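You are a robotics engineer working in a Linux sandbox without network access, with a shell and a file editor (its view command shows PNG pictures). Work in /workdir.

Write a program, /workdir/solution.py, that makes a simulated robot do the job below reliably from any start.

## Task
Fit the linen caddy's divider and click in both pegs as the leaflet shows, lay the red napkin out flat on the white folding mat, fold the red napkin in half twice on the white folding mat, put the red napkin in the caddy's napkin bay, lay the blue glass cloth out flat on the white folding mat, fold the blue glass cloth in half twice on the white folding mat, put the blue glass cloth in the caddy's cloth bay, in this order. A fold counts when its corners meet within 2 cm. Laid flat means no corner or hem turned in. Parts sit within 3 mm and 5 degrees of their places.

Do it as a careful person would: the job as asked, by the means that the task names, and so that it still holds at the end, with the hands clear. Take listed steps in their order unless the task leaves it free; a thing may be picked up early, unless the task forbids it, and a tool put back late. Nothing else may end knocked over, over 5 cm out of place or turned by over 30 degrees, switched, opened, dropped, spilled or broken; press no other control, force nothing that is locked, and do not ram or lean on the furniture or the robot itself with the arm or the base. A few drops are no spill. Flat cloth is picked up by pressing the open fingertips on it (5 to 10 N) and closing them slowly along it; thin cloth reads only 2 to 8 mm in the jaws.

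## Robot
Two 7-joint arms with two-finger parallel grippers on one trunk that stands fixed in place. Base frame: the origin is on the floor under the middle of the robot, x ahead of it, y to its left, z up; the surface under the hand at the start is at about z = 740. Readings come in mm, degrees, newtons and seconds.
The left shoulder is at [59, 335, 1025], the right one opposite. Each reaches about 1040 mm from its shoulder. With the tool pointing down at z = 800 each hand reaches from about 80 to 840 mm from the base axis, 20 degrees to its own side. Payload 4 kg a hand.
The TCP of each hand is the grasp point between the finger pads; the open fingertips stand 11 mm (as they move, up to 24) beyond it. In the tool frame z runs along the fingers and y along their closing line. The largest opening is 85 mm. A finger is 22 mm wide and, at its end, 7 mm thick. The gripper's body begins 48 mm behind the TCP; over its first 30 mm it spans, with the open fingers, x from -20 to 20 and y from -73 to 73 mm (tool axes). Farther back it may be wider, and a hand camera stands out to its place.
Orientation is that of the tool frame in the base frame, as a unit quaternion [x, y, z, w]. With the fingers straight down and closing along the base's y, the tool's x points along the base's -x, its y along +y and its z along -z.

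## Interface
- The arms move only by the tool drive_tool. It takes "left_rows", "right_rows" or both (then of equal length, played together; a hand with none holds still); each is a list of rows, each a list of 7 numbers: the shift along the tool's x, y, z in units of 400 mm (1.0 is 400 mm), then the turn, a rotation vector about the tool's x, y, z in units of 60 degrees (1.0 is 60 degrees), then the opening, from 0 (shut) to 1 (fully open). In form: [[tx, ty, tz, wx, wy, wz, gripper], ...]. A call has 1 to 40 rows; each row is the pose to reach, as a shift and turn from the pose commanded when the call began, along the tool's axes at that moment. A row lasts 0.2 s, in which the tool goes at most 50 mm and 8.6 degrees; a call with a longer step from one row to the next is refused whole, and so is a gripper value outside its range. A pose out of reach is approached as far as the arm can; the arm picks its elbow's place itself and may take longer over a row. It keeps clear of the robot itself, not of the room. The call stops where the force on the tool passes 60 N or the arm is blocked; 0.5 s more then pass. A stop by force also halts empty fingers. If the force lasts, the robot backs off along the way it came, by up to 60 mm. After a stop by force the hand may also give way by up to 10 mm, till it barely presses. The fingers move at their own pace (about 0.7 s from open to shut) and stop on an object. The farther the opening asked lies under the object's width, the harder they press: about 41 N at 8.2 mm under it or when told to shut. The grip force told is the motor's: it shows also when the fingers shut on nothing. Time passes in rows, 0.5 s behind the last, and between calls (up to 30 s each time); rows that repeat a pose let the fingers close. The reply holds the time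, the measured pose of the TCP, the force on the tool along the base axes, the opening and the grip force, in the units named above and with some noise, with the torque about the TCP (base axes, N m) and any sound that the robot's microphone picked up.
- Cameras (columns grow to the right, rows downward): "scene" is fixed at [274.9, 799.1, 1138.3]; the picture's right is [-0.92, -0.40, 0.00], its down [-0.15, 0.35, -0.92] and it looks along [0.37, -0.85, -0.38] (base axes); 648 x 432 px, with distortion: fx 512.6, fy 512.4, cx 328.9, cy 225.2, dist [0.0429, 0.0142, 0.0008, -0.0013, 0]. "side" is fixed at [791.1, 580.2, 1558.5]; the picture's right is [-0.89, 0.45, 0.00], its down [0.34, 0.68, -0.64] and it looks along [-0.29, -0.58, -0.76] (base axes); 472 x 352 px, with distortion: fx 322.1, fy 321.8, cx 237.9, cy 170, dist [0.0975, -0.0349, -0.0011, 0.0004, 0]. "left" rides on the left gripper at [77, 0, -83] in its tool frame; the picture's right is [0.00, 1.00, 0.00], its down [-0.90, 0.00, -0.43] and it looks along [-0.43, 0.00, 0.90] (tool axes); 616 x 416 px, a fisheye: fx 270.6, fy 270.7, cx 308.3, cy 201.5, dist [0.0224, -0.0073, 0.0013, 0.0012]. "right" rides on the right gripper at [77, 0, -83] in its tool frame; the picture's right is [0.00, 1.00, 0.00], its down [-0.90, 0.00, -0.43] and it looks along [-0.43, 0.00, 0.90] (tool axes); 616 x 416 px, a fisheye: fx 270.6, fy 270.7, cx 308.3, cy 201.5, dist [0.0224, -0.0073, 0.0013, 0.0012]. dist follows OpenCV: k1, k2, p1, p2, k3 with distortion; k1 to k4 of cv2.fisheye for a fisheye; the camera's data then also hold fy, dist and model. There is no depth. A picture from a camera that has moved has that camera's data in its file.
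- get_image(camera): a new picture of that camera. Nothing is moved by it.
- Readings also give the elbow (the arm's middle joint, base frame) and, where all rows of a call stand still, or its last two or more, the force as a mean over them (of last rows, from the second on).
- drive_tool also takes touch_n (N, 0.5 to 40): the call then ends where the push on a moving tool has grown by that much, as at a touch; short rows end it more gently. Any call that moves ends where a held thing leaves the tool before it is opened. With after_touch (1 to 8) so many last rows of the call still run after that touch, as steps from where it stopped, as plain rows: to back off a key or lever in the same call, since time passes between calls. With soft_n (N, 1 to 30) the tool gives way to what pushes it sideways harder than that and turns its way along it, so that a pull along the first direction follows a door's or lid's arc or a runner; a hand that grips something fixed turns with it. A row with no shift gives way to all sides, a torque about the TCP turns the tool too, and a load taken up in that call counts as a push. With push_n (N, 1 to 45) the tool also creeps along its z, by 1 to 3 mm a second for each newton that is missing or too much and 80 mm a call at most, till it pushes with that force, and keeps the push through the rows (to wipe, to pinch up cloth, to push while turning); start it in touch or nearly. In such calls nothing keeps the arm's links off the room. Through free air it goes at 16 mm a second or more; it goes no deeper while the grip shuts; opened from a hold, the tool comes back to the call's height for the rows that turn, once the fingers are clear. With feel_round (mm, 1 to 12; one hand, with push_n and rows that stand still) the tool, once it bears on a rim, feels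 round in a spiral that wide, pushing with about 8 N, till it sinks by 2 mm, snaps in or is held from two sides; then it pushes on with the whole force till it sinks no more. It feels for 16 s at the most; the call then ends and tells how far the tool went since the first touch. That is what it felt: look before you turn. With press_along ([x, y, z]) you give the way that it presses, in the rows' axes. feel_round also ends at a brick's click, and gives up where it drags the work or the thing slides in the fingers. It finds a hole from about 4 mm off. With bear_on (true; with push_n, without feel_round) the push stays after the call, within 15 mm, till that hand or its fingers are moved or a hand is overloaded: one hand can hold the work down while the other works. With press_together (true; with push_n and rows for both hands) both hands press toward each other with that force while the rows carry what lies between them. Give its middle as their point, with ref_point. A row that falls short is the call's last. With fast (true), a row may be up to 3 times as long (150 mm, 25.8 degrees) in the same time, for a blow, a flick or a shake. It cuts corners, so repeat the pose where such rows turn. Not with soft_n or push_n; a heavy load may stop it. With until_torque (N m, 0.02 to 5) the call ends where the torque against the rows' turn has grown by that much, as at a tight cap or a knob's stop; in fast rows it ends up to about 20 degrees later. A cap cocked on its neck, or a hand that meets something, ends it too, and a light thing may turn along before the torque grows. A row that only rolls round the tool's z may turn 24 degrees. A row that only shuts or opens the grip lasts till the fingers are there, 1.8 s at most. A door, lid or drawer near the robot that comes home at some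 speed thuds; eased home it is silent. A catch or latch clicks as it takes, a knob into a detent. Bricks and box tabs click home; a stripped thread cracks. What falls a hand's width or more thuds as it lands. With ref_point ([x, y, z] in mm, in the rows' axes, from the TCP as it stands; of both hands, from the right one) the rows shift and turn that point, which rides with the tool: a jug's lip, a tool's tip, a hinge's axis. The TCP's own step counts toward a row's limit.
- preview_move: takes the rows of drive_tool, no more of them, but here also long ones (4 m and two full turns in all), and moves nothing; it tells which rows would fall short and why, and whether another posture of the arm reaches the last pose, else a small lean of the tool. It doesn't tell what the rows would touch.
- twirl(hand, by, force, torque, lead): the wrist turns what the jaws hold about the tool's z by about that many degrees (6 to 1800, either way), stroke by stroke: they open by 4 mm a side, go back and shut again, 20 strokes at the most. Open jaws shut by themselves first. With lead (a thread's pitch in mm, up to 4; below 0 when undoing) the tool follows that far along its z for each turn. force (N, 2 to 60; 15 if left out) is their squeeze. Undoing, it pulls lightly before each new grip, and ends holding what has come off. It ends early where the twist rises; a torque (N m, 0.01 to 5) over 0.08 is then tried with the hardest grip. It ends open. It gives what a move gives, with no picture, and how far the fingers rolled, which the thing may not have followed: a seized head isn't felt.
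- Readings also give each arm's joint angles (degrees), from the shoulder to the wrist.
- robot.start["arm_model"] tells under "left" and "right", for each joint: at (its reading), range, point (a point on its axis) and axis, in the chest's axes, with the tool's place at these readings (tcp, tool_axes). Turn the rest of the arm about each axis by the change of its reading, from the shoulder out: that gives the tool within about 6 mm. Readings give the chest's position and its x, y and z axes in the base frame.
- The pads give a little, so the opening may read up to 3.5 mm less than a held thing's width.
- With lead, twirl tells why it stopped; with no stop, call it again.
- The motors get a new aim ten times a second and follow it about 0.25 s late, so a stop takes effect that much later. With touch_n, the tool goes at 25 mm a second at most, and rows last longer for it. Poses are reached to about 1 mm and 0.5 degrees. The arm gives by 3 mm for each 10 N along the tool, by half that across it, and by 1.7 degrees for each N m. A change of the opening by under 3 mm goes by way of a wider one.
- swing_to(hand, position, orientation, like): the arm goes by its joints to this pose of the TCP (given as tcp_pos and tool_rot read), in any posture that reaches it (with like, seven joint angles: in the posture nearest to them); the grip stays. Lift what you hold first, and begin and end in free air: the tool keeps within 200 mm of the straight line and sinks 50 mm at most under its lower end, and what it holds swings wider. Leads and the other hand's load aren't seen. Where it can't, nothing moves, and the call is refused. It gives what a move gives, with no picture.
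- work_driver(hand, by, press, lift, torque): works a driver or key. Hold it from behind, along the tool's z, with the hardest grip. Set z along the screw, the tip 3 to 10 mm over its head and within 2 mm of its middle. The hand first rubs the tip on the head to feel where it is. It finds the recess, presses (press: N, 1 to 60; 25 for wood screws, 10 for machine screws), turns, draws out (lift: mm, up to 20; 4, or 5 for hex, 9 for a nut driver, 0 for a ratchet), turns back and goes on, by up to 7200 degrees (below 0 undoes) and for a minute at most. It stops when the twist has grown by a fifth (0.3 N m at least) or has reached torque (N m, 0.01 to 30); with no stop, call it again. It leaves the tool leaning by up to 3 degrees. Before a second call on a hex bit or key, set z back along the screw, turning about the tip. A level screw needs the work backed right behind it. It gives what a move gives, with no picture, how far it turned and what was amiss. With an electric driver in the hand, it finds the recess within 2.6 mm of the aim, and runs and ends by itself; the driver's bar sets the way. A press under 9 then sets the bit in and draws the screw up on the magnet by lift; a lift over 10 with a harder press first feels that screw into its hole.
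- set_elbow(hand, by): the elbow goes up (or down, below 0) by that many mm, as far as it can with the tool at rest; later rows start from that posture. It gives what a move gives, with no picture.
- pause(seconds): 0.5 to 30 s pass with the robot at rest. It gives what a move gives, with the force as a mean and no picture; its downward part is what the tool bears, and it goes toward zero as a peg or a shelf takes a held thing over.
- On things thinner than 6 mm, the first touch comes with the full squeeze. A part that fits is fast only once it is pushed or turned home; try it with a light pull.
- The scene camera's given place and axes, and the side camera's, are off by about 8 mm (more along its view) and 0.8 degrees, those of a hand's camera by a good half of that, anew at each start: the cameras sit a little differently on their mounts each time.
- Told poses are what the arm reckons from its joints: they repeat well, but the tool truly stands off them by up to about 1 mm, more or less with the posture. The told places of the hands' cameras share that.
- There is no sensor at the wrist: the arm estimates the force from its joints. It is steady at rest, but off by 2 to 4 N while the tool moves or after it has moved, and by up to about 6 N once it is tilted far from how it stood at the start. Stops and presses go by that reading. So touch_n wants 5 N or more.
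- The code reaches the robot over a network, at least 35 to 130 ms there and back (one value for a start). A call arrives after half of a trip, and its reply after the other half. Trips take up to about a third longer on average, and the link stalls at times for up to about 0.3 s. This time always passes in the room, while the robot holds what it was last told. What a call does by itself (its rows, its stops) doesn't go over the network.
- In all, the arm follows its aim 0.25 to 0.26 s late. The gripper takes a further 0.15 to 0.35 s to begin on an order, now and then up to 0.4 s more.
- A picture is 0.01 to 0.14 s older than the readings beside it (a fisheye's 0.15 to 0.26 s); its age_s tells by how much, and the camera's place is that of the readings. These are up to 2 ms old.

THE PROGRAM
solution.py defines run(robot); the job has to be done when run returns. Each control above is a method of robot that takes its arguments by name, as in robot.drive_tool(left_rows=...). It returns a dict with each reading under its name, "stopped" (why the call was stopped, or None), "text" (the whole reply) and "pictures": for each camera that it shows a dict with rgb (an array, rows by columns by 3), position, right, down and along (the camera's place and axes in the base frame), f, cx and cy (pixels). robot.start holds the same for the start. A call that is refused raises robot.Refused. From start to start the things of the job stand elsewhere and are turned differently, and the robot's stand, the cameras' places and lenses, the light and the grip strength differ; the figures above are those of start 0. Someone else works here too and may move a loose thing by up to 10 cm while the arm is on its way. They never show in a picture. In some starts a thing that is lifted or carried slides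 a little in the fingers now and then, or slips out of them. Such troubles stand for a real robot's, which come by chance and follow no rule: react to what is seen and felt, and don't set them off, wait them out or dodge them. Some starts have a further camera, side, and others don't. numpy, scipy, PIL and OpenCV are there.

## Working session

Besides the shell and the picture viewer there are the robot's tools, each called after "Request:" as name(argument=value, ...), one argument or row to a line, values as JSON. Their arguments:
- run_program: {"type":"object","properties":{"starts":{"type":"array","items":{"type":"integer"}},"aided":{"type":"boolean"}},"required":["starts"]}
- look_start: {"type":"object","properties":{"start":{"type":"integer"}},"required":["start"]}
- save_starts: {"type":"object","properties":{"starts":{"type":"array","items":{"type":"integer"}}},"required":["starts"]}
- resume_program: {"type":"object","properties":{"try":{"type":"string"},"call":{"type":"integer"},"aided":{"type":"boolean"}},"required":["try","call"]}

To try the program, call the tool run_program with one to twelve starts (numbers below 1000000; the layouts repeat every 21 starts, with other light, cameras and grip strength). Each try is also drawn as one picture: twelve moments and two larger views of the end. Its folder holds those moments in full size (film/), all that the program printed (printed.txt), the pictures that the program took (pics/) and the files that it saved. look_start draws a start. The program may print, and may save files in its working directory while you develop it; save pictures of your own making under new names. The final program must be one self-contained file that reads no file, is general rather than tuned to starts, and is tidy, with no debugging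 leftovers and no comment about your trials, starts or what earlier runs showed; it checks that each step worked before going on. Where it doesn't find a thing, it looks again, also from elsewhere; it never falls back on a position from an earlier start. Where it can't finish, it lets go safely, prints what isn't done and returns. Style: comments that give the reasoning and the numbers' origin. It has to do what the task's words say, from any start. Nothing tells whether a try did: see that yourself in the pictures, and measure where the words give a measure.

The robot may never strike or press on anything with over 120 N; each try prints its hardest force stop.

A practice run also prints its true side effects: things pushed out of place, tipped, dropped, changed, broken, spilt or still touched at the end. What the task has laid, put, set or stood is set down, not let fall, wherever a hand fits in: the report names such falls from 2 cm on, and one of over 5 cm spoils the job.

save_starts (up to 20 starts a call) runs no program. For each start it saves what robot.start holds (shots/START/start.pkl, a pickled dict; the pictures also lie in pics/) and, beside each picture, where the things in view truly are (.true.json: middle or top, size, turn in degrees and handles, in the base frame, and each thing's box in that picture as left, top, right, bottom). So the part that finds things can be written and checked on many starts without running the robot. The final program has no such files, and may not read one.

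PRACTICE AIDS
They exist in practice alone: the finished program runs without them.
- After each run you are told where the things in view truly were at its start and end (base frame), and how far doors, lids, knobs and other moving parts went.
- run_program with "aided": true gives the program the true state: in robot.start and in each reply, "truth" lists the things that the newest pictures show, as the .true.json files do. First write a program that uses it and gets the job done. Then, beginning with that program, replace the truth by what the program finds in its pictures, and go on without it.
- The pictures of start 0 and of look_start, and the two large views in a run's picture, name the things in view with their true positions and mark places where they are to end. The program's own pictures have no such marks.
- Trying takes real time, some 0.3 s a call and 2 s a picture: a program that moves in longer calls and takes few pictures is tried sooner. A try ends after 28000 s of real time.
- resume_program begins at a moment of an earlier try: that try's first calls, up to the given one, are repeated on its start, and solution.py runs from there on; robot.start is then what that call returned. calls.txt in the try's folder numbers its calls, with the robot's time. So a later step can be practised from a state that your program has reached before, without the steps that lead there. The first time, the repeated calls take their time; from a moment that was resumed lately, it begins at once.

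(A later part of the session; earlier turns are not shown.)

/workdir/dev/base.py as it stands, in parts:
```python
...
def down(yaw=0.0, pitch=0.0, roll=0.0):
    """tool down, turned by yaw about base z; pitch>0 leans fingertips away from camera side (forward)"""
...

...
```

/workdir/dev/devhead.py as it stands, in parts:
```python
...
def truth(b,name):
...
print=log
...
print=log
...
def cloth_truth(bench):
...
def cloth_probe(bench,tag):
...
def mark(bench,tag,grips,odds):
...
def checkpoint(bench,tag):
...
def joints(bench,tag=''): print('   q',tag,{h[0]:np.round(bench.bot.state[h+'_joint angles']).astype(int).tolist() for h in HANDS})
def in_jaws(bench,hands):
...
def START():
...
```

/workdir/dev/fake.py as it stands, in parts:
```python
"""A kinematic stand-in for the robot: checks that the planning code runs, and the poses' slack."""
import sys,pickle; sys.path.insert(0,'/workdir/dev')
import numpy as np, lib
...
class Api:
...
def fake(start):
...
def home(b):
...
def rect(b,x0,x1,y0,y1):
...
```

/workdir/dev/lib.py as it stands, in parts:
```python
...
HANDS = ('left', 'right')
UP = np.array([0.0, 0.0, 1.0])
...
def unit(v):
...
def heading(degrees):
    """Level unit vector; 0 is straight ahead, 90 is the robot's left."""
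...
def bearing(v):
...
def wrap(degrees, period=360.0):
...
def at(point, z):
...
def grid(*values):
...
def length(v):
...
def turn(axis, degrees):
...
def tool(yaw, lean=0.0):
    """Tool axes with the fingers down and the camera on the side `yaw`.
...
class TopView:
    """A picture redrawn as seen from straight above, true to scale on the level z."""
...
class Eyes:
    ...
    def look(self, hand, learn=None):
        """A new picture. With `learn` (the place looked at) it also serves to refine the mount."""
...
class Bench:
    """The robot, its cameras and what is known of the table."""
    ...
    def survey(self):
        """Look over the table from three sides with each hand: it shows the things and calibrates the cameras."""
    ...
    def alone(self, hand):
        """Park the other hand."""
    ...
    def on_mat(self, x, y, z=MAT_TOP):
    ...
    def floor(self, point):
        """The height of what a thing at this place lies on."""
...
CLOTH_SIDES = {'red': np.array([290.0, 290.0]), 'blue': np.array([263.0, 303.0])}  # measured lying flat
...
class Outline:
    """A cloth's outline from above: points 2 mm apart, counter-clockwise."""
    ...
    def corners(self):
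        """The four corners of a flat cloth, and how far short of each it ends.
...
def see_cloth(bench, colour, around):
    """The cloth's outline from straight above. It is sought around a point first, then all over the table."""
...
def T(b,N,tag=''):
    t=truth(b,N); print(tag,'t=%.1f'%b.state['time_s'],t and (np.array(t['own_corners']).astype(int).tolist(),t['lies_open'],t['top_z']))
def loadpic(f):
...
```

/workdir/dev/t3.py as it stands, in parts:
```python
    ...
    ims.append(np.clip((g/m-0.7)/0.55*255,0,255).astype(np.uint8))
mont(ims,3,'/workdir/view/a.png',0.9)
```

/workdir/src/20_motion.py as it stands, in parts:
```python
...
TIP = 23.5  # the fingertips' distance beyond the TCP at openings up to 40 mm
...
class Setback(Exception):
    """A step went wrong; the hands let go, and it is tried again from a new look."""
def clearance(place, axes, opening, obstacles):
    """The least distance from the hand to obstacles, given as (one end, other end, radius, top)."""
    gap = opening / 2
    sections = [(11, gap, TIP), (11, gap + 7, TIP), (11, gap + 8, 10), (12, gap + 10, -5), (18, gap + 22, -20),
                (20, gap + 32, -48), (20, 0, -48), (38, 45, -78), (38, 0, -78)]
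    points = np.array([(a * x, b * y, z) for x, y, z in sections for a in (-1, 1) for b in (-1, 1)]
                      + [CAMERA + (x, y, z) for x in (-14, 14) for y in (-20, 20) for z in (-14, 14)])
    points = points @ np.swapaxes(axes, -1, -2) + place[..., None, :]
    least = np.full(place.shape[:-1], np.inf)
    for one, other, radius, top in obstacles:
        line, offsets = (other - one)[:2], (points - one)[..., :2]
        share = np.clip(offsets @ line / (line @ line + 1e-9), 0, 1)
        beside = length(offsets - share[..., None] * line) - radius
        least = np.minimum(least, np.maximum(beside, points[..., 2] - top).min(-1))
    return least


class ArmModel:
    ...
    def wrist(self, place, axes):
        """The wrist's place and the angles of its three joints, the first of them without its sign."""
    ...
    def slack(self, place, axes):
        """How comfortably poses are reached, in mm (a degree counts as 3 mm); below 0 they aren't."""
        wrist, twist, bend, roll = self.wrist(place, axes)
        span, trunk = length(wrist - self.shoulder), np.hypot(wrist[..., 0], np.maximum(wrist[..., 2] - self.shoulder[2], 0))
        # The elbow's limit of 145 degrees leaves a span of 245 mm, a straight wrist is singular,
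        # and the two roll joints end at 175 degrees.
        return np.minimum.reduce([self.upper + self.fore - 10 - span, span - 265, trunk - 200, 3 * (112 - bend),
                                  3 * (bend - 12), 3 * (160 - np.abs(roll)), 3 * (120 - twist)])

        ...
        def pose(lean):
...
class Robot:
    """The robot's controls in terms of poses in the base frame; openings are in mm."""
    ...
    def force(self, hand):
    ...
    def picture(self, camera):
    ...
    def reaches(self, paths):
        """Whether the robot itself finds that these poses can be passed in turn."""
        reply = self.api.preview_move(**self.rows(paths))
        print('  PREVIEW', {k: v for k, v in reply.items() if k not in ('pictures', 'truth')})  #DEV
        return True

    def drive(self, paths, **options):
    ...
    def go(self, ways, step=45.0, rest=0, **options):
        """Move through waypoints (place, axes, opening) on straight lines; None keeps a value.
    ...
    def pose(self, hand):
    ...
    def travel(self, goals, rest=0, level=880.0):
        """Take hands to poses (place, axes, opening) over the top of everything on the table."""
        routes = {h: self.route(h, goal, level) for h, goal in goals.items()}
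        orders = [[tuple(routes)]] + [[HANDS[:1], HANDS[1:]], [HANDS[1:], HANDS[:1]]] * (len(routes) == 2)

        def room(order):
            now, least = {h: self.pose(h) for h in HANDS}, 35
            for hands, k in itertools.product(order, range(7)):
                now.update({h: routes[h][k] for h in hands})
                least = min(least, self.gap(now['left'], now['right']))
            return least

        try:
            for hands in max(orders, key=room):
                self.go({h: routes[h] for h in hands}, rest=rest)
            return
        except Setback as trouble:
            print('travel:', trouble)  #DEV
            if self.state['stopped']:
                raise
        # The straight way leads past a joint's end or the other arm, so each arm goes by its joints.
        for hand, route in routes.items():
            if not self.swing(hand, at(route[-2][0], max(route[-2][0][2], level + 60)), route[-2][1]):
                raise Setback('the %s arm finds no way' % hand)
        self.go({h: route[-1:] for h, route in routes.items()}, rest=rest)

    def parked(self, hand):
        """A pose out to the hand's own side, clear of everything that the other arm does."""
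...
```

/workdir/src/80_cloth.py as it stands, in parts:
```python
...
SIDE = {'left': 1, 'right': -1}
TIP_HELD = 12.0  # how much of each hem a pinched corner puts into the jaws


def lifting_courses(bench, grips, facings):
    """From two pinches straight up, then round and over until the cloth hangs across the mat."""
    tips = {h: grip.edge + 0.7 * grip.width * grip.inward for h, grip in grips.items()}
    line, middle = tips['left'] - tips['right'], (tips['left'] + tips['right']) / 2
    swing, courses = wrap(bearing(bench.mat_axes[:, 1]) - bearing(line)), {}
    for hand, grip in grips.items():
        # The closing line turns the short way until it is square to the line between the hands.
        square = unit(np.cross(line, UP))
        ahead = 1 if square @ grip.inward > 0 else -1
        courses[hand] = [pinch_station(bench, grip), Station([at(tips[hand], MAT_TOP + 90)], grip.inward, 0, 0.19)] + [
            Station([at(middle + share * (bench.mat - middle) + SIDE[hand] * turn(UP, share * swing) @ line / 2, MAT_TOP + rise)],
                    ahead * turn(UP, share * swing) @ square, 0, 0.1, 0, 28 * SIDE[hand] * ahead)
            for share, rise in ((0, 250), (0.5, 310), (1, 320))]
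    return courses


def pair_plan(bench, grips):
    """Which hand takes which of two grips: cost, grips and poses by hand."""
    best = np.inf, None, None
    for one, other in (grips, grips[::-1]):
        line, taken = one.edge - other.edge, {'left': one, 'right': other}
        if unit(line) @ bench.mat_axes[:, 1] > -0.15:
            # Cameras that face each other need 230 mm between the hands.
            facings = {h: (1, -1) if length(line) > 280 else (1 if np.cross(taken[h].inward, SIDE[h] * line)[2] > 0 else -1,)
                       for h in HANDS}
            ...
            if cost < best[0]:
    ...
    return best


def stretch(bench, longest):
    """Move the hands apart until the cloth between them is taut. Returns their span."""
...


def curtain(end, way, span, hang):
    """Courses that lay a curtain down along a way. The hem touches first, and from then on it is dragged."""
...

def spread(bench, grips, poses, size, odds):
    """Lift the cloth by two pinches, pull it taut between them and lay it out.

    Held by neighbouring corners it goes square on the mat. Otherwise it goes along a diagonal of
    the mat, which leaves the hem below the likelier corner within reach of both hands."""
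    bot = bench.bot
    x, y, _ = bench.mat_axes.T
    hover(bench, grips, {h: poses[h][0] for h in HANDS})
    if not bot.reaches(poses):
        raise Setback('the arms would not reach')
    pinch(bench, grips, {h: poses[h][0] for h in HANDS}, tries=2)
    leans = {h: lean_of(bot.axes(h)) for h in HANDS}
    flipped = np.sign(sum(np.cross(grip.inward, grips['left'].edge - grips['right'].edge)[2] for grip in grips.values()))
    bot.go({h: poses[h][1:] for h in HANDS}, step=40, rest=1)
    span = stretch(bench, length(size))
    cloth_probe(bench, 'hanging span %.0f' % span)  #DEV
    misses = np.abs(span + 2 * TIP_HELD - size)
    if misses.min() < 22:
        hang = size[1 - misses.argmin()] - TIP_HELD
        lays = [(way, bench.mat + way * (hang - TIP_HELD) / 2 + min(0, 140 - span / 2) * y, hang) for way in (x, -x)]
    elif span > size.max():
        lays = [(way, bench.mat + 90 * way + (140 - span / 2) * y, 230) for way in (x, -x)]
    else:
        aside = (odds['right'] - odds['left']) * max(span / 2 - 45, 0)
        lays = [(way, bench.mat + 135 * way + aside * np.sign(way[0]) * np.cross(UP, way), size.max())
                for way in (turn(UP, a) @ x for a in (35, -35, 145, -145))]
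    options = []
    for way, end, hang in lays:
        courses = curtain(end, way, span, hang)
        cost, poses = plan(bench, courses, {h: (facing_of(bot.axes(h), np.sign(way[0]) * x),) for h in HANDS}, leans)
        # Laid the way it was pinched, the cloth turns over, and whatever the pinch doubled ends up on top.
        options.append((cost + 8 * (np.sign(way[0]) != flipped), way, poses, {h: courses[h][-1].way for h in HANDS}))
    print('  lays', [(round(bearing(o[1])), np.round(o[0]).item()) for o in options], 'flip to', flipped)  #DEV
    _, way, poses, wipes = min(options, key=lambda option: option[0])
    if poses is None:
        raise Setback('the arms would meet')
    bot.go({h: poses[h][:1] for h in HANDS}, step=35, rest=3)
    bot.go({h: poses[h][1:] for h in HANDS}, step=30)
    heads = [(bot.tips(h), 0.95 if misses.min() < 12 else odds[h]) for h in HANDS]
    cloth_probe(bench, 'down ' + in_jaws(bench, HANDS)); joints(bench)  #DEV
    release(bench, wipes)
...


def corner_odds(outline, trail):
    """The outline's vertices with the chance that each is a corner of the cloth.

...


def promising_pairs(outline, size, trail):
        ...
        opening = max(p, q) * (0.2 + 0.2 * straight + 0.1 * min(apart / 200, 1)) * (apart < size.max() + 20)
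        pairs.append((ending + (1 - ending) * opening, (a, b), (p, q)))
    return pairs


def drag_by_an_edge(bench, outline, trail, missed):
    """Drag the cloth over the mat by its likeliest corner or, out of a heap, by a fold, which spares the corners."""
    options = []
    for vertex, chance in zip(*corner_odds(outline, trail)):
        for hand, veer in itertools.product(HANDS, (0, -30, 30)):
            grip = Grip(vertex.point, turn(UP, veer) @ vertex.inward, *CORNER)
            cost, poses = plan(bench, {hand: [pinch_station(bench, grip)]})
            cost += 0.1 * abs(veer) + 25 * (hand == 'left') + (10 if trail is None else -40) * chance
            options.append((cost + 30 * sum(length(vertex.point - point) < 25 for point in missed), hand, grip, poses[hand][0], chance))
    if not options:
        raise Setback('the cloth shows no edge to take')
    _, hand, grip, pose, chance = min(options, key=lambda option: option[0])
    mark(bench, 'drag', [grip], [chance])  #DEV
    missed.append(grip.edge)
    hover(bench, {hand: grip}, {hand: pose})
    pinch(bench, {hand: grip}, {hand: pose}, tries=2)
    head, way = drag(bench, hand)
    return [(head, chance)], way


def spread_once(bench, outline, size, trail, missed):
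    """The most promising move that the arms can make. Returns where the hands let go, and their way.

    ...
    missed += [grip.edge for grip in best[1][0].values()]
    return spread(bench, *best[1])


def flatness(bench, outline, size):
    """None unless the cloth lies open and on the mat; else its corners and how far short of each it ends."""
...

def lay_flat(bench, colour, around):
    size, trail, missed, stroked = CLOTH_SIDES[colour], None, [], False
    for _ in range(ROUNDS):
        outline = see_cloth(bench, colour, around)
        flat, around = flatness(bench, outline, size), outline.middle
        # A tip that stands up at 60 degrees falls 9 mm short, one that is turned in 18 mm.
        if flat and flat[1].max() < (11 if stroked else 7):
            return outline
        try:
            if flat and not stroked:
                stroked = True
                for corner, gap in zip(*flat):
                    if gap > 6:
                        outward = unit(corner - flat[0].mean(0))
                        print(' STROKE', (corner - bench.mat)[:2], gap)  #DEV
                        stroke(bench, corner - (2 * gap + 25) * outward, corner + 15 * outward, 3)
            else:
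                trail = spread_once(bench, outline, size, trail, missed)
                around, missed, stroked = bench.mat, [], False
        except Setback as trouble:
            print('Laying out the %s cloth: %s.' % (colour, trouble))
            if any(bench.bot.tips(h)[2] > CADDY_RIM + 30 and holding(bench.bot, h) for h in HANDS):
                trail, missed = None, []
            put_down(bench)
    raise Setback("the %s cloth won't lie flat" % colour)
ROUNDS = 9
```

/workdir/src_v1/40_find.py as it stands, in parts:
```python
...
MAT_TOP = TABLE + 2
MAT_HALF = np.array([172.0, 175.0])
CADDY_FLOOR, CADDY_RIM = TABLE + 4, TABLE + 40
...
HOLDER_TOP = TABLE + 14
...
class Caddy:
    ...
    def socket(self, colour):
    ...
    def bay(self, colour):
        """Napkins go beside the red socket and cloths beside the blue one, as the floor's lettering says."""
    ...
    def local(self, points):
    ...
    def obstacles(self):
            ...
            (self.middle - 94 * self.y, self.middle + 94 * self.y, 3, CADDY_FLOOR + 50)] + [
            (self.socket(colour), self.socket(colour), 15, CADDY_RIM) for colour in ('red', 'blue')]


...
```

```bash
cd /workdir; cat > dev/t4.py <<'EOF'
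"""corner close-ups: t4.py look.pkl..."""
import sys,pickle; sys.path.insert(0,'/workdir/dev')
import numpy as np, cv2, lib
from lib import *
rows=[]
for f in sys.argv[1:]:
    d=pickle.load(open(f,'rb')); o=Outline(d['rim'],True); cs,g=o.corners(); T=np.array(d['truth']['own_corners']); row=[]
    for c,gap in zip(cs,g):
        v=TopView(d['cam'],c+unit(o.middle-c)*20,45,744,0.36); im=np.ascontiguousarray(v.rgb[::-1,::-1,::-1]); n=im.shape[0]-1
        px=lambda p:(int(round(n-(p[1]-v.origin[1])/.36)),int(round(n-(p[0]-v.origin[0])/.36)))
        k=length(T-c).argmin(); cv2.circle(im,px(T[k]),4,(0,255,255),1); cv2.circle(im,px(c),3,(0,255,0),1)
        cv2.putText(im,'c%d z%d gap%.0f'%(k,T[k][2]-742,gap),(5,20),0,0.6,(255,0,255),2); row.append(im)
    rows.append(np.hstack(row))
cv2.imwrite('/workdir/view/a.png',np.vstack(rows))
EOF
python3 dev/t4.py runs/033_start2/look0[78].pkl runs/033_start23/look0[78].pkl runs/033_start24/look0[67].pkl
```

```text
(no output)
```

View /workdir/view/a.png

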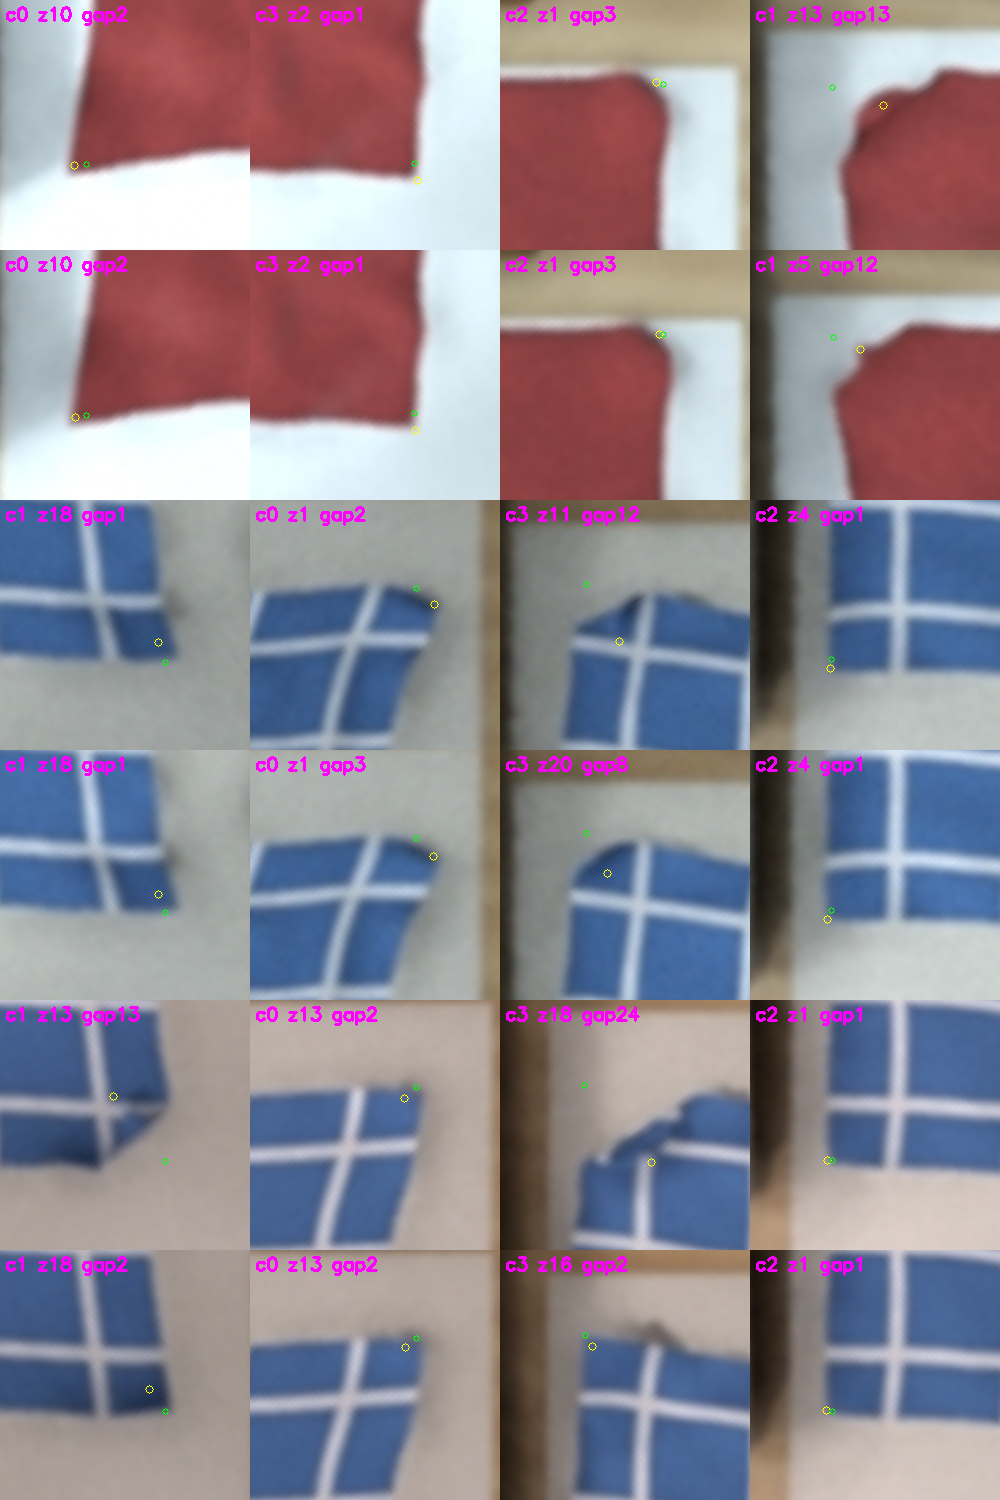

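```bash
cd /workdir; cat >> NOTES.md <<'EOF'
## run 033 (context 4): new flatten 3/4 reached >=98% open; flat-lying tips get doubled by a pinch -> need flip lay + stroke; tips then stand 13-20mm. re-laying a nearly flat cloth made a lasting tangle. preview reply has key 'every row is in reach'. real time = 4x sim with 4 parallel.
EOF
python3 - <<'EOF'
import re
def sub(path, old, new, count=1):
    s=open(path).read()
    assert old in s, (path, old)
    open(path,'w').write(s.replace(old,new,count))
m='src/20_motion.py'
sub(m,"""        print('  PREVIEW', {k: v for k, v in reply.items() if k not in ('pictures', 'truth')})  #DEV
        return True
""","""        if 'every row is in reach' not in reply['text']: print('  PREVIEW', reply['text'][:260].replace('\\n', ' | '))  #DEV
        return 'every row is in reach' in reply['text']
""")
sub(m,"""    sections = [(11, gap, TIP), (11, gap + 7, TIP), (11, gap + 8, 10), (12, gap + 10, -5), (18, gap + 22, -20),
                (20, gap + 32, -48), (20, 0, -48), (38, 45, -78), (38, 0, -78)]
""","""    sections = [(11, gap, TIP), (11, gap + 7, TIP), (11, gap + 8, 10), (12, gap + 9, 2), (12, gap + 10, -5), (16, gap + 18, -12),
                (18, gap + 22, -20), (19, gap + 27, -33), (20, gap + 32, -48), (20, 0, -48), (38, 45, -78), (38, 0, -78)]
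""")
sub(m,"3 * (bend - 12)","3 * (bend - 20)")
sub(m,"""        try:
            for hands in max(orders, key=room):
                self.go({h: routes[h] for h in hands}, rest=rest)
            return
""","""        try:
            if any(self.wound(h) for h in routes):
                raise Setback('an arm is wound up')
            for hands in max(orders, key=room):
                self.go({h: routes[h] for h in hands}, rest=rest)
            return
""")
sub(m,"""            if self.state['stopped']:
                raise
        # The straight way leads past a joint's end or the other arm, so each arm goes by its joints.
        for hand, route in routes.items():
            if not self.swing(hand, at(route[-2][0], max(route[-2][0][2], level + 60)), route[-2][1]):
                raise Setback('the %s arm finds no way' % hand)
        self.go({h: route[-1:] for h, route in routes.items()}, rest=rest)
""","""            if self.state['stopped'] and str(trouble) == self.state['stopped']:
                raise
        # The straight way leads past a joint's end or the other arm, so each arm goes by its joints.
        for hand, route in routes.items():
            if self.place(hand)[2] < level:
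                self.drive({hand: [(self.place(hand) + rise * UP, *self.pose(hand)[1:]) for rise in (40, 80, 120)]})
        for hand, route in routes.items():
            if not self.swing(hand, at(route[-2][0], max(route[-2][0][2], level + 60)), route[-2][1]):
                raise Setback('the %s arm finds no way' % hand)
        self.go({h: route[-1:] for h, route in routes.items()}, rest=rest)

    def wound(self, hand):
        \"\"\"Whether the shoulder or the wrist has flipped over, which leaves their joints little room.\"\"\"
        return np.abs(self.state[hand + '_joint angles'])[[0, 2, 4]].max() > 125
""")
sub('src/40_find.py',"(self.socket(colour), self.socket(colour), 15, CADDY_RIM)","(self.socket(colour), self.socket(colour), 15, CADDY_RIM + 20)")
EOF
cat > src/75_hands.py <<'EOF'


# ---------------------------------------------------------------- handling cloth

# A point of a hand's course. `tips` are places for the fingertips' lowest point, all with the same
# tool axes. The fingers close along `way`. `pitch` puts the wrist ahead along the way and `roll` to
# the left of it; each degree that reach takes from the pitch costs `firm`.
Station = collections.namedtuple('Station', 'tips way pitch firm opening roll', defaults=(0, 0))
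# A pinch: the outer finger lands `outside` an edge, and the inner one `width` mm farther `inward`.
Grip = collections.namedtuple('Grip', 'edge inward width outside')

CORNER = (42, 4)  # width and outside that stand 15 mm of a corner up between the pads
WIPE = 38.0
LEANS = np.arange(-44, 45, 4.0)


def anchor(grip):
    """Where the fingers meet: at an edge the inner finger stays put, elsewhere both close alike."""
    return grip.edge + (grip.width - grip.outside if grip.outside > 0 else grip.width / 2) * grip.inward


def pinch_station(bench, grip):
    """An outer finger that lands beside the cloth is 2 mm the lower one, so that it scrapes under every layer."""
    middle = grip.edge + (grip.width / 2 - grip.outside) * grip.inward
    return Station([at(middle, bench.floor(middle))], grip.inward, -3 * (grip.outside > 0), 4, grip.width)


def release_station(tips, way, pitch=15, wipe=WIPE):
    """Pinched cloth stands upright in the jaws; pitched ahead, it falls forward when they open."""
    return Station([tips, tips + wipe * way], way, pitch, 0.6, 16)


def hand_options(bench, hand, course, facing, liked):
    """For each lean about the closing line: its cost and the poses along a course."""
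    arm, every = bench.bot.arm[hand], np.arange(len(LEANS))
    total, chosen, wound = 0.1 * np.abs(LEANS - liked) + 0.012 * (LEANS - liked) ** 2, [], None
    for tips, way, pitch, firm, opening, roll in course:
        # Only in free air may the hand roll otherwise than wished.
        changes, rolls = grid(np.arange(-60, 61, 5) if firm < 1 else np.arange(-4, 5, 2),
                              roll + np.arange(-45, 46, 15) if firm < 0.3 else [roll]).T
        axes = turn(np.cross(UP, way), pitch + changes) @ tool(bearing(way) + 90 * facing, LEANS[:, None] - facing * rolls)
        offsets = -TIP * axes[..., 2] + (np.abs(axes[..., 2, :2]) @ [11, opening / 2 + 4])[..., None] * UP
        cost = firm * np.abs(changes) + 0.12 * np.abs(rolls - roll)
        for point in tips:
            cost = cost + np.interp(arm.slack(point + offsets, axes), (-300, 6, 60), (900, 1, 0))
            if point[2] < CADDY_FLOOR + 70:
                cost = cost + 8 * np.maximum(4 - clearance(point + offsets, axes, opening, bench.obstacles()), 0)
        # The last joint can't pass from one of its ends to the other.
        last_joint = arm.wrist(tips[0] + offsets, axes)[3]
        if wound is not None:
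            cost = cost + np.maximum(np.abs(last_joint - wound[:, None]) - 100, 0)
        best = every, cost.argmin(1)
        total, wound = total + cost[best], last_joint[best]
        chosen.append([(tips[0] + offset, rot, None) for offset, rot in zip(offsets[best], axes[best])])
    return list(zip(total, zip(*chosen)))


def plan(bench, courses, facings=None, leans=None):
    """The cheapest poses along one or two hands' courses that keep the arms apart, and their cost.

    A facing is 1 for the camera left of the way and -1 for right. Each hand keeps one lean
    throughout, since a change would twist the cloth in the jaws."""
    options = [sorted((option for facing in ((1, -1) if facings is None else facings[hand])
                       for option in hand_options(bench, hand, course, facing, leans[hand] if leans else 0)),
                      key=lambda option: option[0])[:20] for hand, course in courses.items()]
    for choice in sorted(itertools.product(*options), key=lambda choice: sum(cost for cost, _ in choice)):
        poses = {hand: list(option[1]) for hand, option in zip(courses, choice)}
        if len(poses) == 1 or all(bench.bot.gap(*pair) > 28 for pair in zip(poses['left'], poses['right'])):
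            return sum(cost for cost, _ in choice), poses
    return np.inf, None


def lean_of(axes):
    return np.degrees(np.arcsin(axes[2, 0]))


def facing_of(axes, way):
    return 1 if np.cross(way, axes[:, 0])[2] > 0 else -1


def facing_away(grips):
    """Facings that keep two hands' cameras on their outer sides."""
    middle = np.mean([anchor(grip) for grip in grips.values()], 0)
    return {h: (1 if np.cross(grip.inward, anchor(grip) - middle)[2] > 0 else -1,) for h, grip in grips.items()}


def holding(bot, hand):
    """A layer of cloth adds 1.5 mm or more to what empty jaws read."""
    return bot.asked[hand] == 0 and bot.opening(hand) > bot.empty[hand] + 1.0


def hover(bench, grips, poses):
    """Go above the first poses of the courses, and tell whether the robot finds all of them in reach."""
    bot = bench.bot
    for hand in set(HANDS) - set(grips):
        bench.alone(HANDS[hand == 'left'])
    bot.travel({h: (poses[h][0][0] + 35 * UP, poses[h][0][1], grip.width) for h, grip in grips.items()}, rest=2)
    joints(bench, 'hover')  #DEV
    return bot.reaches(poses)


def first_in_reach(bench, options):
    """Hover for the cheapest of (cost, grips, poses, ...) that the robot can carry out, and return it."""
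    for option in sorted(options, key=lambda option: option[0])[:4]:
        if option[0] < 150 and hover(bench, *option[1:3]):
            return option
    raise Setback('the arms would not reach')


def pinch(bench, grips, poses, tries=1):
    """Press the open fingertips down and close them slowly. At an edge, the outer finger does the sweeping."""
    bot = bench.bot
    for attempt in range(tries):
        # A miss has pushed the edge in, so the next try is wider on that side.
        widths = {h: grip.width + 14 * attempt for h, grip in grips.items()}
        sweeps = {h: (grip.outside > 0) * grip.inward for h, grip in grips.items()}
        bot.go({h: [(poses[h][0][0] + 7 * attempt * sweeps[h] + rise * UP, poses[h][0][1], widths[h]) for rise in (16, 16, 5)]
                for h in grips}, step=30, rest=1)
        # A row that only shuts would last till the fingers are there, hence the 0.3 mm to and fro.
        shares = np.r_[0, 0, np.linspace(0, 1, 12), 1]
        bot.drive({h: [(bot.place(h) + 0.42 * widths[h] * share * sweeps[h] + 0.3 * (k % 2) * grip.inward,
                        bot.axes(h), widths[h] * (1 - share)) for k, share in enumerate(shares)]
                   for h, grip in grips.items()}, push_n=7)
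        print('  pinched', {h[0]: (bot.opening(h), round(lean_of(bot.axes(h))), round(bot.force(h)[2].item())) for h in grips}, bot.state['stopped'], in_jaws(bench, grips))  #DEV
        grips = {h: grip for h, grip in grips.items() if not holding(bot, h)}
        if not grips:
            return
        bot.go({h: [(bot.place(h) + 4 * UP, None, None)] for h in grips})
        release(bench, {h: -grip.inward for h, grip in grips.items()})
    raise Setback('the fingers missed the cloth')


def room_ahead(bench, place, axes, opening, way, wanted):
    """How much of a wanted way a hand can go before it comes within 3 mm of the caddy or the holder."""
    steps = np.arange(0, wanted + 1, 2.0)
    blocked = clearance(place + steps[:, None] * way, axes, opening, bench.obstacles()) < 3
    return steps[max(blocked.argmax() - 1, 0)] if blocked.any() else wanted


def release(bench, ways, wipe=WIPE):
    """Open while moving on, so that the rear finger stays behind the cloth and then strokes it down."""
    bot = bench.bot
    starts = {h: bot.place(h) for h in ways}
    room = {h: room_ahead(bench, starts[h], bot.axes(h), 16, way, wipe) for h, way in ways.items()}
    bot.drive({h: [(starts[h] + min(ahead, room[h]) * way, bot.axes(h), 16) for ahead in (0, 2, 4, 6, 8, 8)] for h, way in ways.items()})
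    bot.go({h: [(starts[h] + room[h] * way + rise * UP, None, None) for rise in (0, 30)] for h, way in ways.items()}, step=12)


def stroke(bench, strokes):
    """Sweep shut fingertips along just over the cloth; they turn down what stands up or is turned in on top.

    `strokes` gives each hand's start and end for the fingertips' lowest point."""
    bot, ways = bench.bot, {}
    for hand, (start, end) in strokes.items():
        axes, way = bot.axes(hand), unit(end - start)
        place = start - TIP * axes[:, 2] + np.abs(axes[2, :2]) @ [11, 7] * UP
        last = place + room_ahead(bench, place, axes, 0, way, length(end - start)) * way
        ways[hand] = [(point, None, 0) for point in (place + 30 * UP, place + 20 * UP, place, last, last + 30 * UP)]
    bot.go({h: way[:3] for h, way in ways.items()}, step=25, rest=1)
    bot.go({h: way[3:] for h, way in ways.items()}, step=12)


def stroke_once(bench, start, end):
    """A stroke by whichever hand is better placed."""
    course = [Station([start, end], unit(end - start), 0, 0.5)]
    _, poses = min((plan(bench, {hand: course}) for hand in HANDS), key=lambda option: option[0])
    (hand, ((place, axes, _),)), = poses.items()
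    bench.bot.travel({hand: (place + 30 * UP, axes, 0), HANDS[hand == 'left']: bench.bot.parked(HANDS[hand == 'left'])})
    stroke(bench, {hand: (start, end)})


def drag(bench, hand):
    """Let the cloth hang from one hand and lay it out toward the right, so that a corner trails on the mat."""
    bot = bench.bot
    start, end = bench.on_mat(10, 135), bench.on_mat(-30, -215)
    way = unit(end - start)
    # The longest hang is the diagonal, 420 mm.
    course = [Station([start + (end - start) * share + rise * UP], way, 10, 0.1)
              for share, rise in ((0, 420), (0.05, 330), (0.45, 150), (0.86, 45))]
    poses = plan(bench, {hand: course + [release_station(end + 6 * UP, way, 25)]}, leans={hand: 0})[1][hand]
    bot.travel({hand: poses[0]}, rest=2, level=1020)
    bot.go({hand: poses[1:]}, step=35)
    head = bot.tips(hand)
    release(bench, {hand: way})
    return head, way


def put_down(bench):
    """After a setback: lay down whatever cloth is still held, and lift the hands clear."""
    bot = bench.bot
    high = [h for h in HANDS if holding(bot, h) and bot.tips(h)[2] > CADDY_RIM][-1:]
    free = [h for h in HANDS if h not in high]
    bot.go({h: [(None, None, max(bot.asked[h], 30))] * 2 for h in free})
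    bot.travel({h: bot.parked(h) for h in free})
    for hand in high:
        drag(bench, hand)
EOF
python3 - <<'EOF'
def sub(path, old, new, count=1):
    s=open(path).read()
    assert old in s, (path, old)
    open(path,'w').write(s.replace(old,new,count))
c='/workdir/src/80_cloth.py'
s=open(c).read()
a=s.index('def pair_plan'); b=s.index('def stretch')
s=s[:a]+'''def flip_side(grips):
    """1 if the cloth turns over when it is laid away from the robot, -1 if toward it.

    A pinch doubles a tip that lies flat. If the cloth is turned over, that tip ends up on top,
    where a stroke opens it."""
    line = grips['left'].edge - grips['right'].edge
    return np.sign(sum(np.cross(grip.inward, line)[2] for grip in grips.values()))


def pair_plan(bench, grips):
    """Which hand takes which of two grips: cost, grips and poses by hand."""
    best = np.inf, None, None
    for one, other in (grips, grips[::-1]):
        line, taken = one.edge - other.edge, {'left': one, 'right': other}
        if unit(line) @ bench.mat_axes[:, 1] > -0.3:
            # Cameras that face each other need 230 mm between the hands.
            cost, poses = plan(bench, lifting_courses(bench, taken), None if length(line) > 280 else facing_away(taken))
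            # Both ways of laying are equally easy on a mat 540 mm out.
            cost += max(0, 0.15 * flip_side(taken) * (bench.mat[0] - 540))
            if cost < best[0]:
                best = cost, taken, poses
    return best


'''+s[b:]
s=s.replace("def lifting_courses(bench, grips, facings):","def lifting_courses(bench, grips):").replace("TIP_HELD = 12.0","TIP_HELD = 14.0")
a=s.index('def spread(bench'); b=s.index('def corner_odds')
s=s[:a]+'''def spread(bench, grips, poses, size, odds):
    """Lift the cloth by two pinches, pull it taut between them and lay it out on the mat."""
    bot = bench.bot
    x, y, _ = bench.mat_axes.T
    pinch(bench, grips, poses, tries=2)
    leans = {h: lean_of(bot.axes(h)) for h in HANDS}
    bot.go({h: poses[h][1:] for h in HANDS}, step=40, rest=1)
    span = stretch(bench, length(size))
    bot.picture('scene'); cloth_probe(bench, 'hanging span %.0f' % span)  #DEV
    misses = np.abs(span + 2 * TIP_HELD - size)
    # The left hand stays 125 mm from the mat's middle at most, which leaves room beside the caddy.
    if misses.min() < 22:
        hang = size[1 - misses.argmin()] - TIP_HELD
        ahead, aside = hang / 2 - 18, min(-5, 125 - span / 2)
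    elif span > size.max():
        hang, ahead, aside = 230, 90, 125 - span / 2
    else:
        # The hem below the likelier corner comes to lie near the mat's middle.
        hang, ahead, aside = size.max(), 130, min((odds['right'] - odds['left']) * span / 3, 115 - span / 2)
    options = []
    for sign in (1, -1):
        courses = curtain(bench.mat + sign * ahead * x + aside * y, sign * x, span, hang)
        cost, poses = plan(bench, courses, {h: (facing_of(bot.axes(h), x),) if sign > 0 else (facing_of(bot.axes(h), -x),) for h in HANDS}, leans)
        options.append((cost + 40 * (sign != flip_side(grips)), sign * x, poses, {h: courses[h][-1] for h in HANDS}))
    print('  lays', [(round(bearing(o[1])), np.round(o[0]).item()) for o in options], 'flip to', flip_side(grips))  #DEV
    for cost, way, poses, ends in sorted(options, key=lambda option: option[0]):
        if cost < 200 and bot.reaches(poses):
            break
    else:
        raise Setback('the arms would not reach')
    bot.go({h: poses[h][:1] for h in HANDS}, step=35, rest=3)
    bot.go({h: poses[h][1:] for h in HANDS}, step=30)
    heads = [(bot.tips(h), 0.95 if misses.min() < 12 else odds[h]) for h in HANDS]
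    cloth_probe(bench, 'down ' + in_jaws(bench, HANDS)); joints(bench)  #DEV
    release(bench, {h: end.way for h, end in ends.items()}, wipe=15)
    stroke(bench, {h: [at(end.tips[0] + along * end.way, STROKE_LEVEL) for along in (-25, 45)] for h, end in ends.items()})
    return heads, way


'''+s[b:]
s=s.replace("{h: (facing_of(bot.axes(h), x),) if sign > 0 else (facing_of(bot.axes(h), -x),) for h in HANDS}","{h: (facing_of(bot.axes(h), sign * x),) for h in HANDS}")
s=s.replace("TIP_HELD = 14.0","STROKE_LEVEL = MAT_TOP + 3  # a millimetre over one layer\nTIP_HELD = 14.0")
s=s.replace("""        pairs.append((ending + (1 - ending) * opening, (a, b), (p, q)))
""","""        # Taking the same two points again would change little.
        again = trail is not None and all(any(length((v.point - head)[:2]) < 50 for head, _ in trail[0]) for v in (a, b))
        pairs.append(((ending + (1 - ending) * opening) * (0.25 if again else 1), (a, b), (p, q)))
""")
a=s.index('def drag_by_an_edge'); b=s.index('def spread_once')
s=s[:a]+'''def drag_by_an_edge(bench, outline, trail, missed):
    """Drag the cloth over the mat by its likeliest corner."""
    options = []
    for vertex, chance in zip(*corner_odds(outline, trail)):
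        for hand, veer in itertools.product(HANDS, (0, -30, 30)):
            # A fold springs out of a short pinch.
            grip = Grip(vertex.point, turn(UP, veer) @ vertex.inward, CORNER[0] + 16 * (chance < 0.5), CORNER[1])
            cost, poses = plan(bench, {hand: [pinch_station(bench, grip)]})
            cost += 0.1 * abs(veer) + 25 * (hand == 'left') + 40 * (1 - chance)
            options.append((cost + 30 * sum(length(vertex.point - point) < 25 for point in missed), {hand: grip}, poses, chance))
    _, grips, poses, chance = first_in_reach(bench, options)
    mark(bench, 'drag', list(grips.values()), [chance])  #DEV
    missed += [grip.edge for grip in grips.values()]
    pinch(bench, grips, poses, tries=2)
    head, way = drag(bench, *grips)
    return [(head, chance)], way


'''+s[b:]
s=s.replace("""    return spread(bench, *best[1])
""","""    if not hover(bench, *best[1][:2]):
        raise Setback('the arms would not reach')
    return spread(bench, *best[1])
""")
a=s.index('def lay_flat')
s=s[:a]+'''def lay_flat(bench, colour, around):
    """Returns the flat cloth's outline and the way along which it was last laid."""
    size, trail, missed, strokes = CLOTH_SIDES[colour], None, [], 0
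    for _ in range(ROUNDS):
        outline = see_cloth(bench, colour, around)
        flat, around = flatness(bench, outline, size), outline.middle
        # A tip that stands up at 60 degrees falls 9 mm short, one that is turned in 13 mm or more.
        if flat and flat[1].max() < (6, 8, 13)[strokes]:
            return outline, trail and trail[1]
        try:
            if flat and strokes < 2:
                strokes += 1
                for corner, gap in zip(*flat):
                    if gap > 6:
                        outward = unit(corner - flat[0].mean(0))
                        print(' STROKE', (corner - bench.mat)[:2], gap)  #DEV
                        stroke_once(bench, *(at(corner + along * outward, STROKE_LEVEL - strokes + 1) for along in (-2 * gap - 25, 15)))
            else:
                trail = spread_once(bench, outline, size, trail, missed)
                around, missed, strokes = bench.mat, [], 0
        except Setback as trouble:
            print('Laying out the %s cloth: %s.' % (colour, trouble))
            if any(bench.bot.tips(h)[2] > CADDY_RIM + 30 and bench.bot.asked[h] == 0 for h in HANDS):
                trail, missed, around = None, [], bench.mat
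            put_down(bench)
    raise Setback("the %s cloth won't lie flat" % colour)
'''
open(c,'w').write(s)
EOF
cat > src/85_fold.py <<'EOF'


# ---------------------------------------------------------------- folding

RIDGE = 40.0  # the width of cloth that a pinch from above gathers into a ridge
HEM = (42, 6)  # width and outside of a pinch at a hem


def first_fold(bench, outline, laid):
    """Lift the cloth by its middle line, so that both halves hang alike, and lay it down as a strip
    that points away from the robot. Returns the way from the strip's open side to its crease.

    The half that lies along `laid` has the pinched tips. It goes on top, so that the second fold
    closes over them."""
    bot, y = bench.bot, bench.mat_axes[:, 1]
    corners = outline.corners()[0]
    middles, options = (corners + np.roll(corners, 1, 0)) / 2, []
    for k, sign in itertools.product(range(4), (1, -1)):
        along, way = unit(middles[k] - middles[k - 2]), sign * y
        points = {'left': middles[k] - 40 * along, 'right': middles[k - 2] + 40 * along}
        for inward in (np.cross(UP, along), np.cross(along, UP)):
            swing = wrap(bearing(way) - bearing(inward))
            if along @ y < -0.3 or abs(swing) > 110:
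                continue
            grips = {h: Grip(point - RIDGE / 2 * inward, inward, RIDGE, 0) for h, point in points.items()}
            half = length(middles[k - 1] - middles[k - 3]) / 2
            # The strip's middle goes as near to the robot's as the mat allows.
            end = bench.mat + np.clip(-bench.mat[1], -50, 40) * y + (half / 2 - RIDGE / 2) * way
            hang, middle, courses = half - RIDGE / 2, (middles[k] + middles[k - 2]) / 2, {}
            for hand, point in points.items():
                def station(centre, share, rise, pitch=0):
                    turned = turn(UP, share * swing)
                    return Station([at(centre + turned @ (point - middle), MAT_TOP + rise)], turned @ inward, pitch, 0.3)
                above = end - (hang + 45) * way
                courses[hand] = [pinch_station(bench, grips[hand]), station(middle, 0, 0.6 * hang)] + [
                    station(middle + share * (above - middle), share, hang + 45) for share in np.linspace(0, 1, 5)] + [
                    station(end - back * way, 1, rise, 5) for back, rise in ((hang + 40, hang + 5), (hang - 25, hang - 35), (40, 40))]
                courses[hand].append(release_station(station(end, 1, 7).tips[0], way, wipe=25))
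            cost, poses = plan(bench, courses, facing_away(grips))
            options.append((cost + (0 if laid is None else 15 * (1 + laid @ inward)), grips, poses, way))
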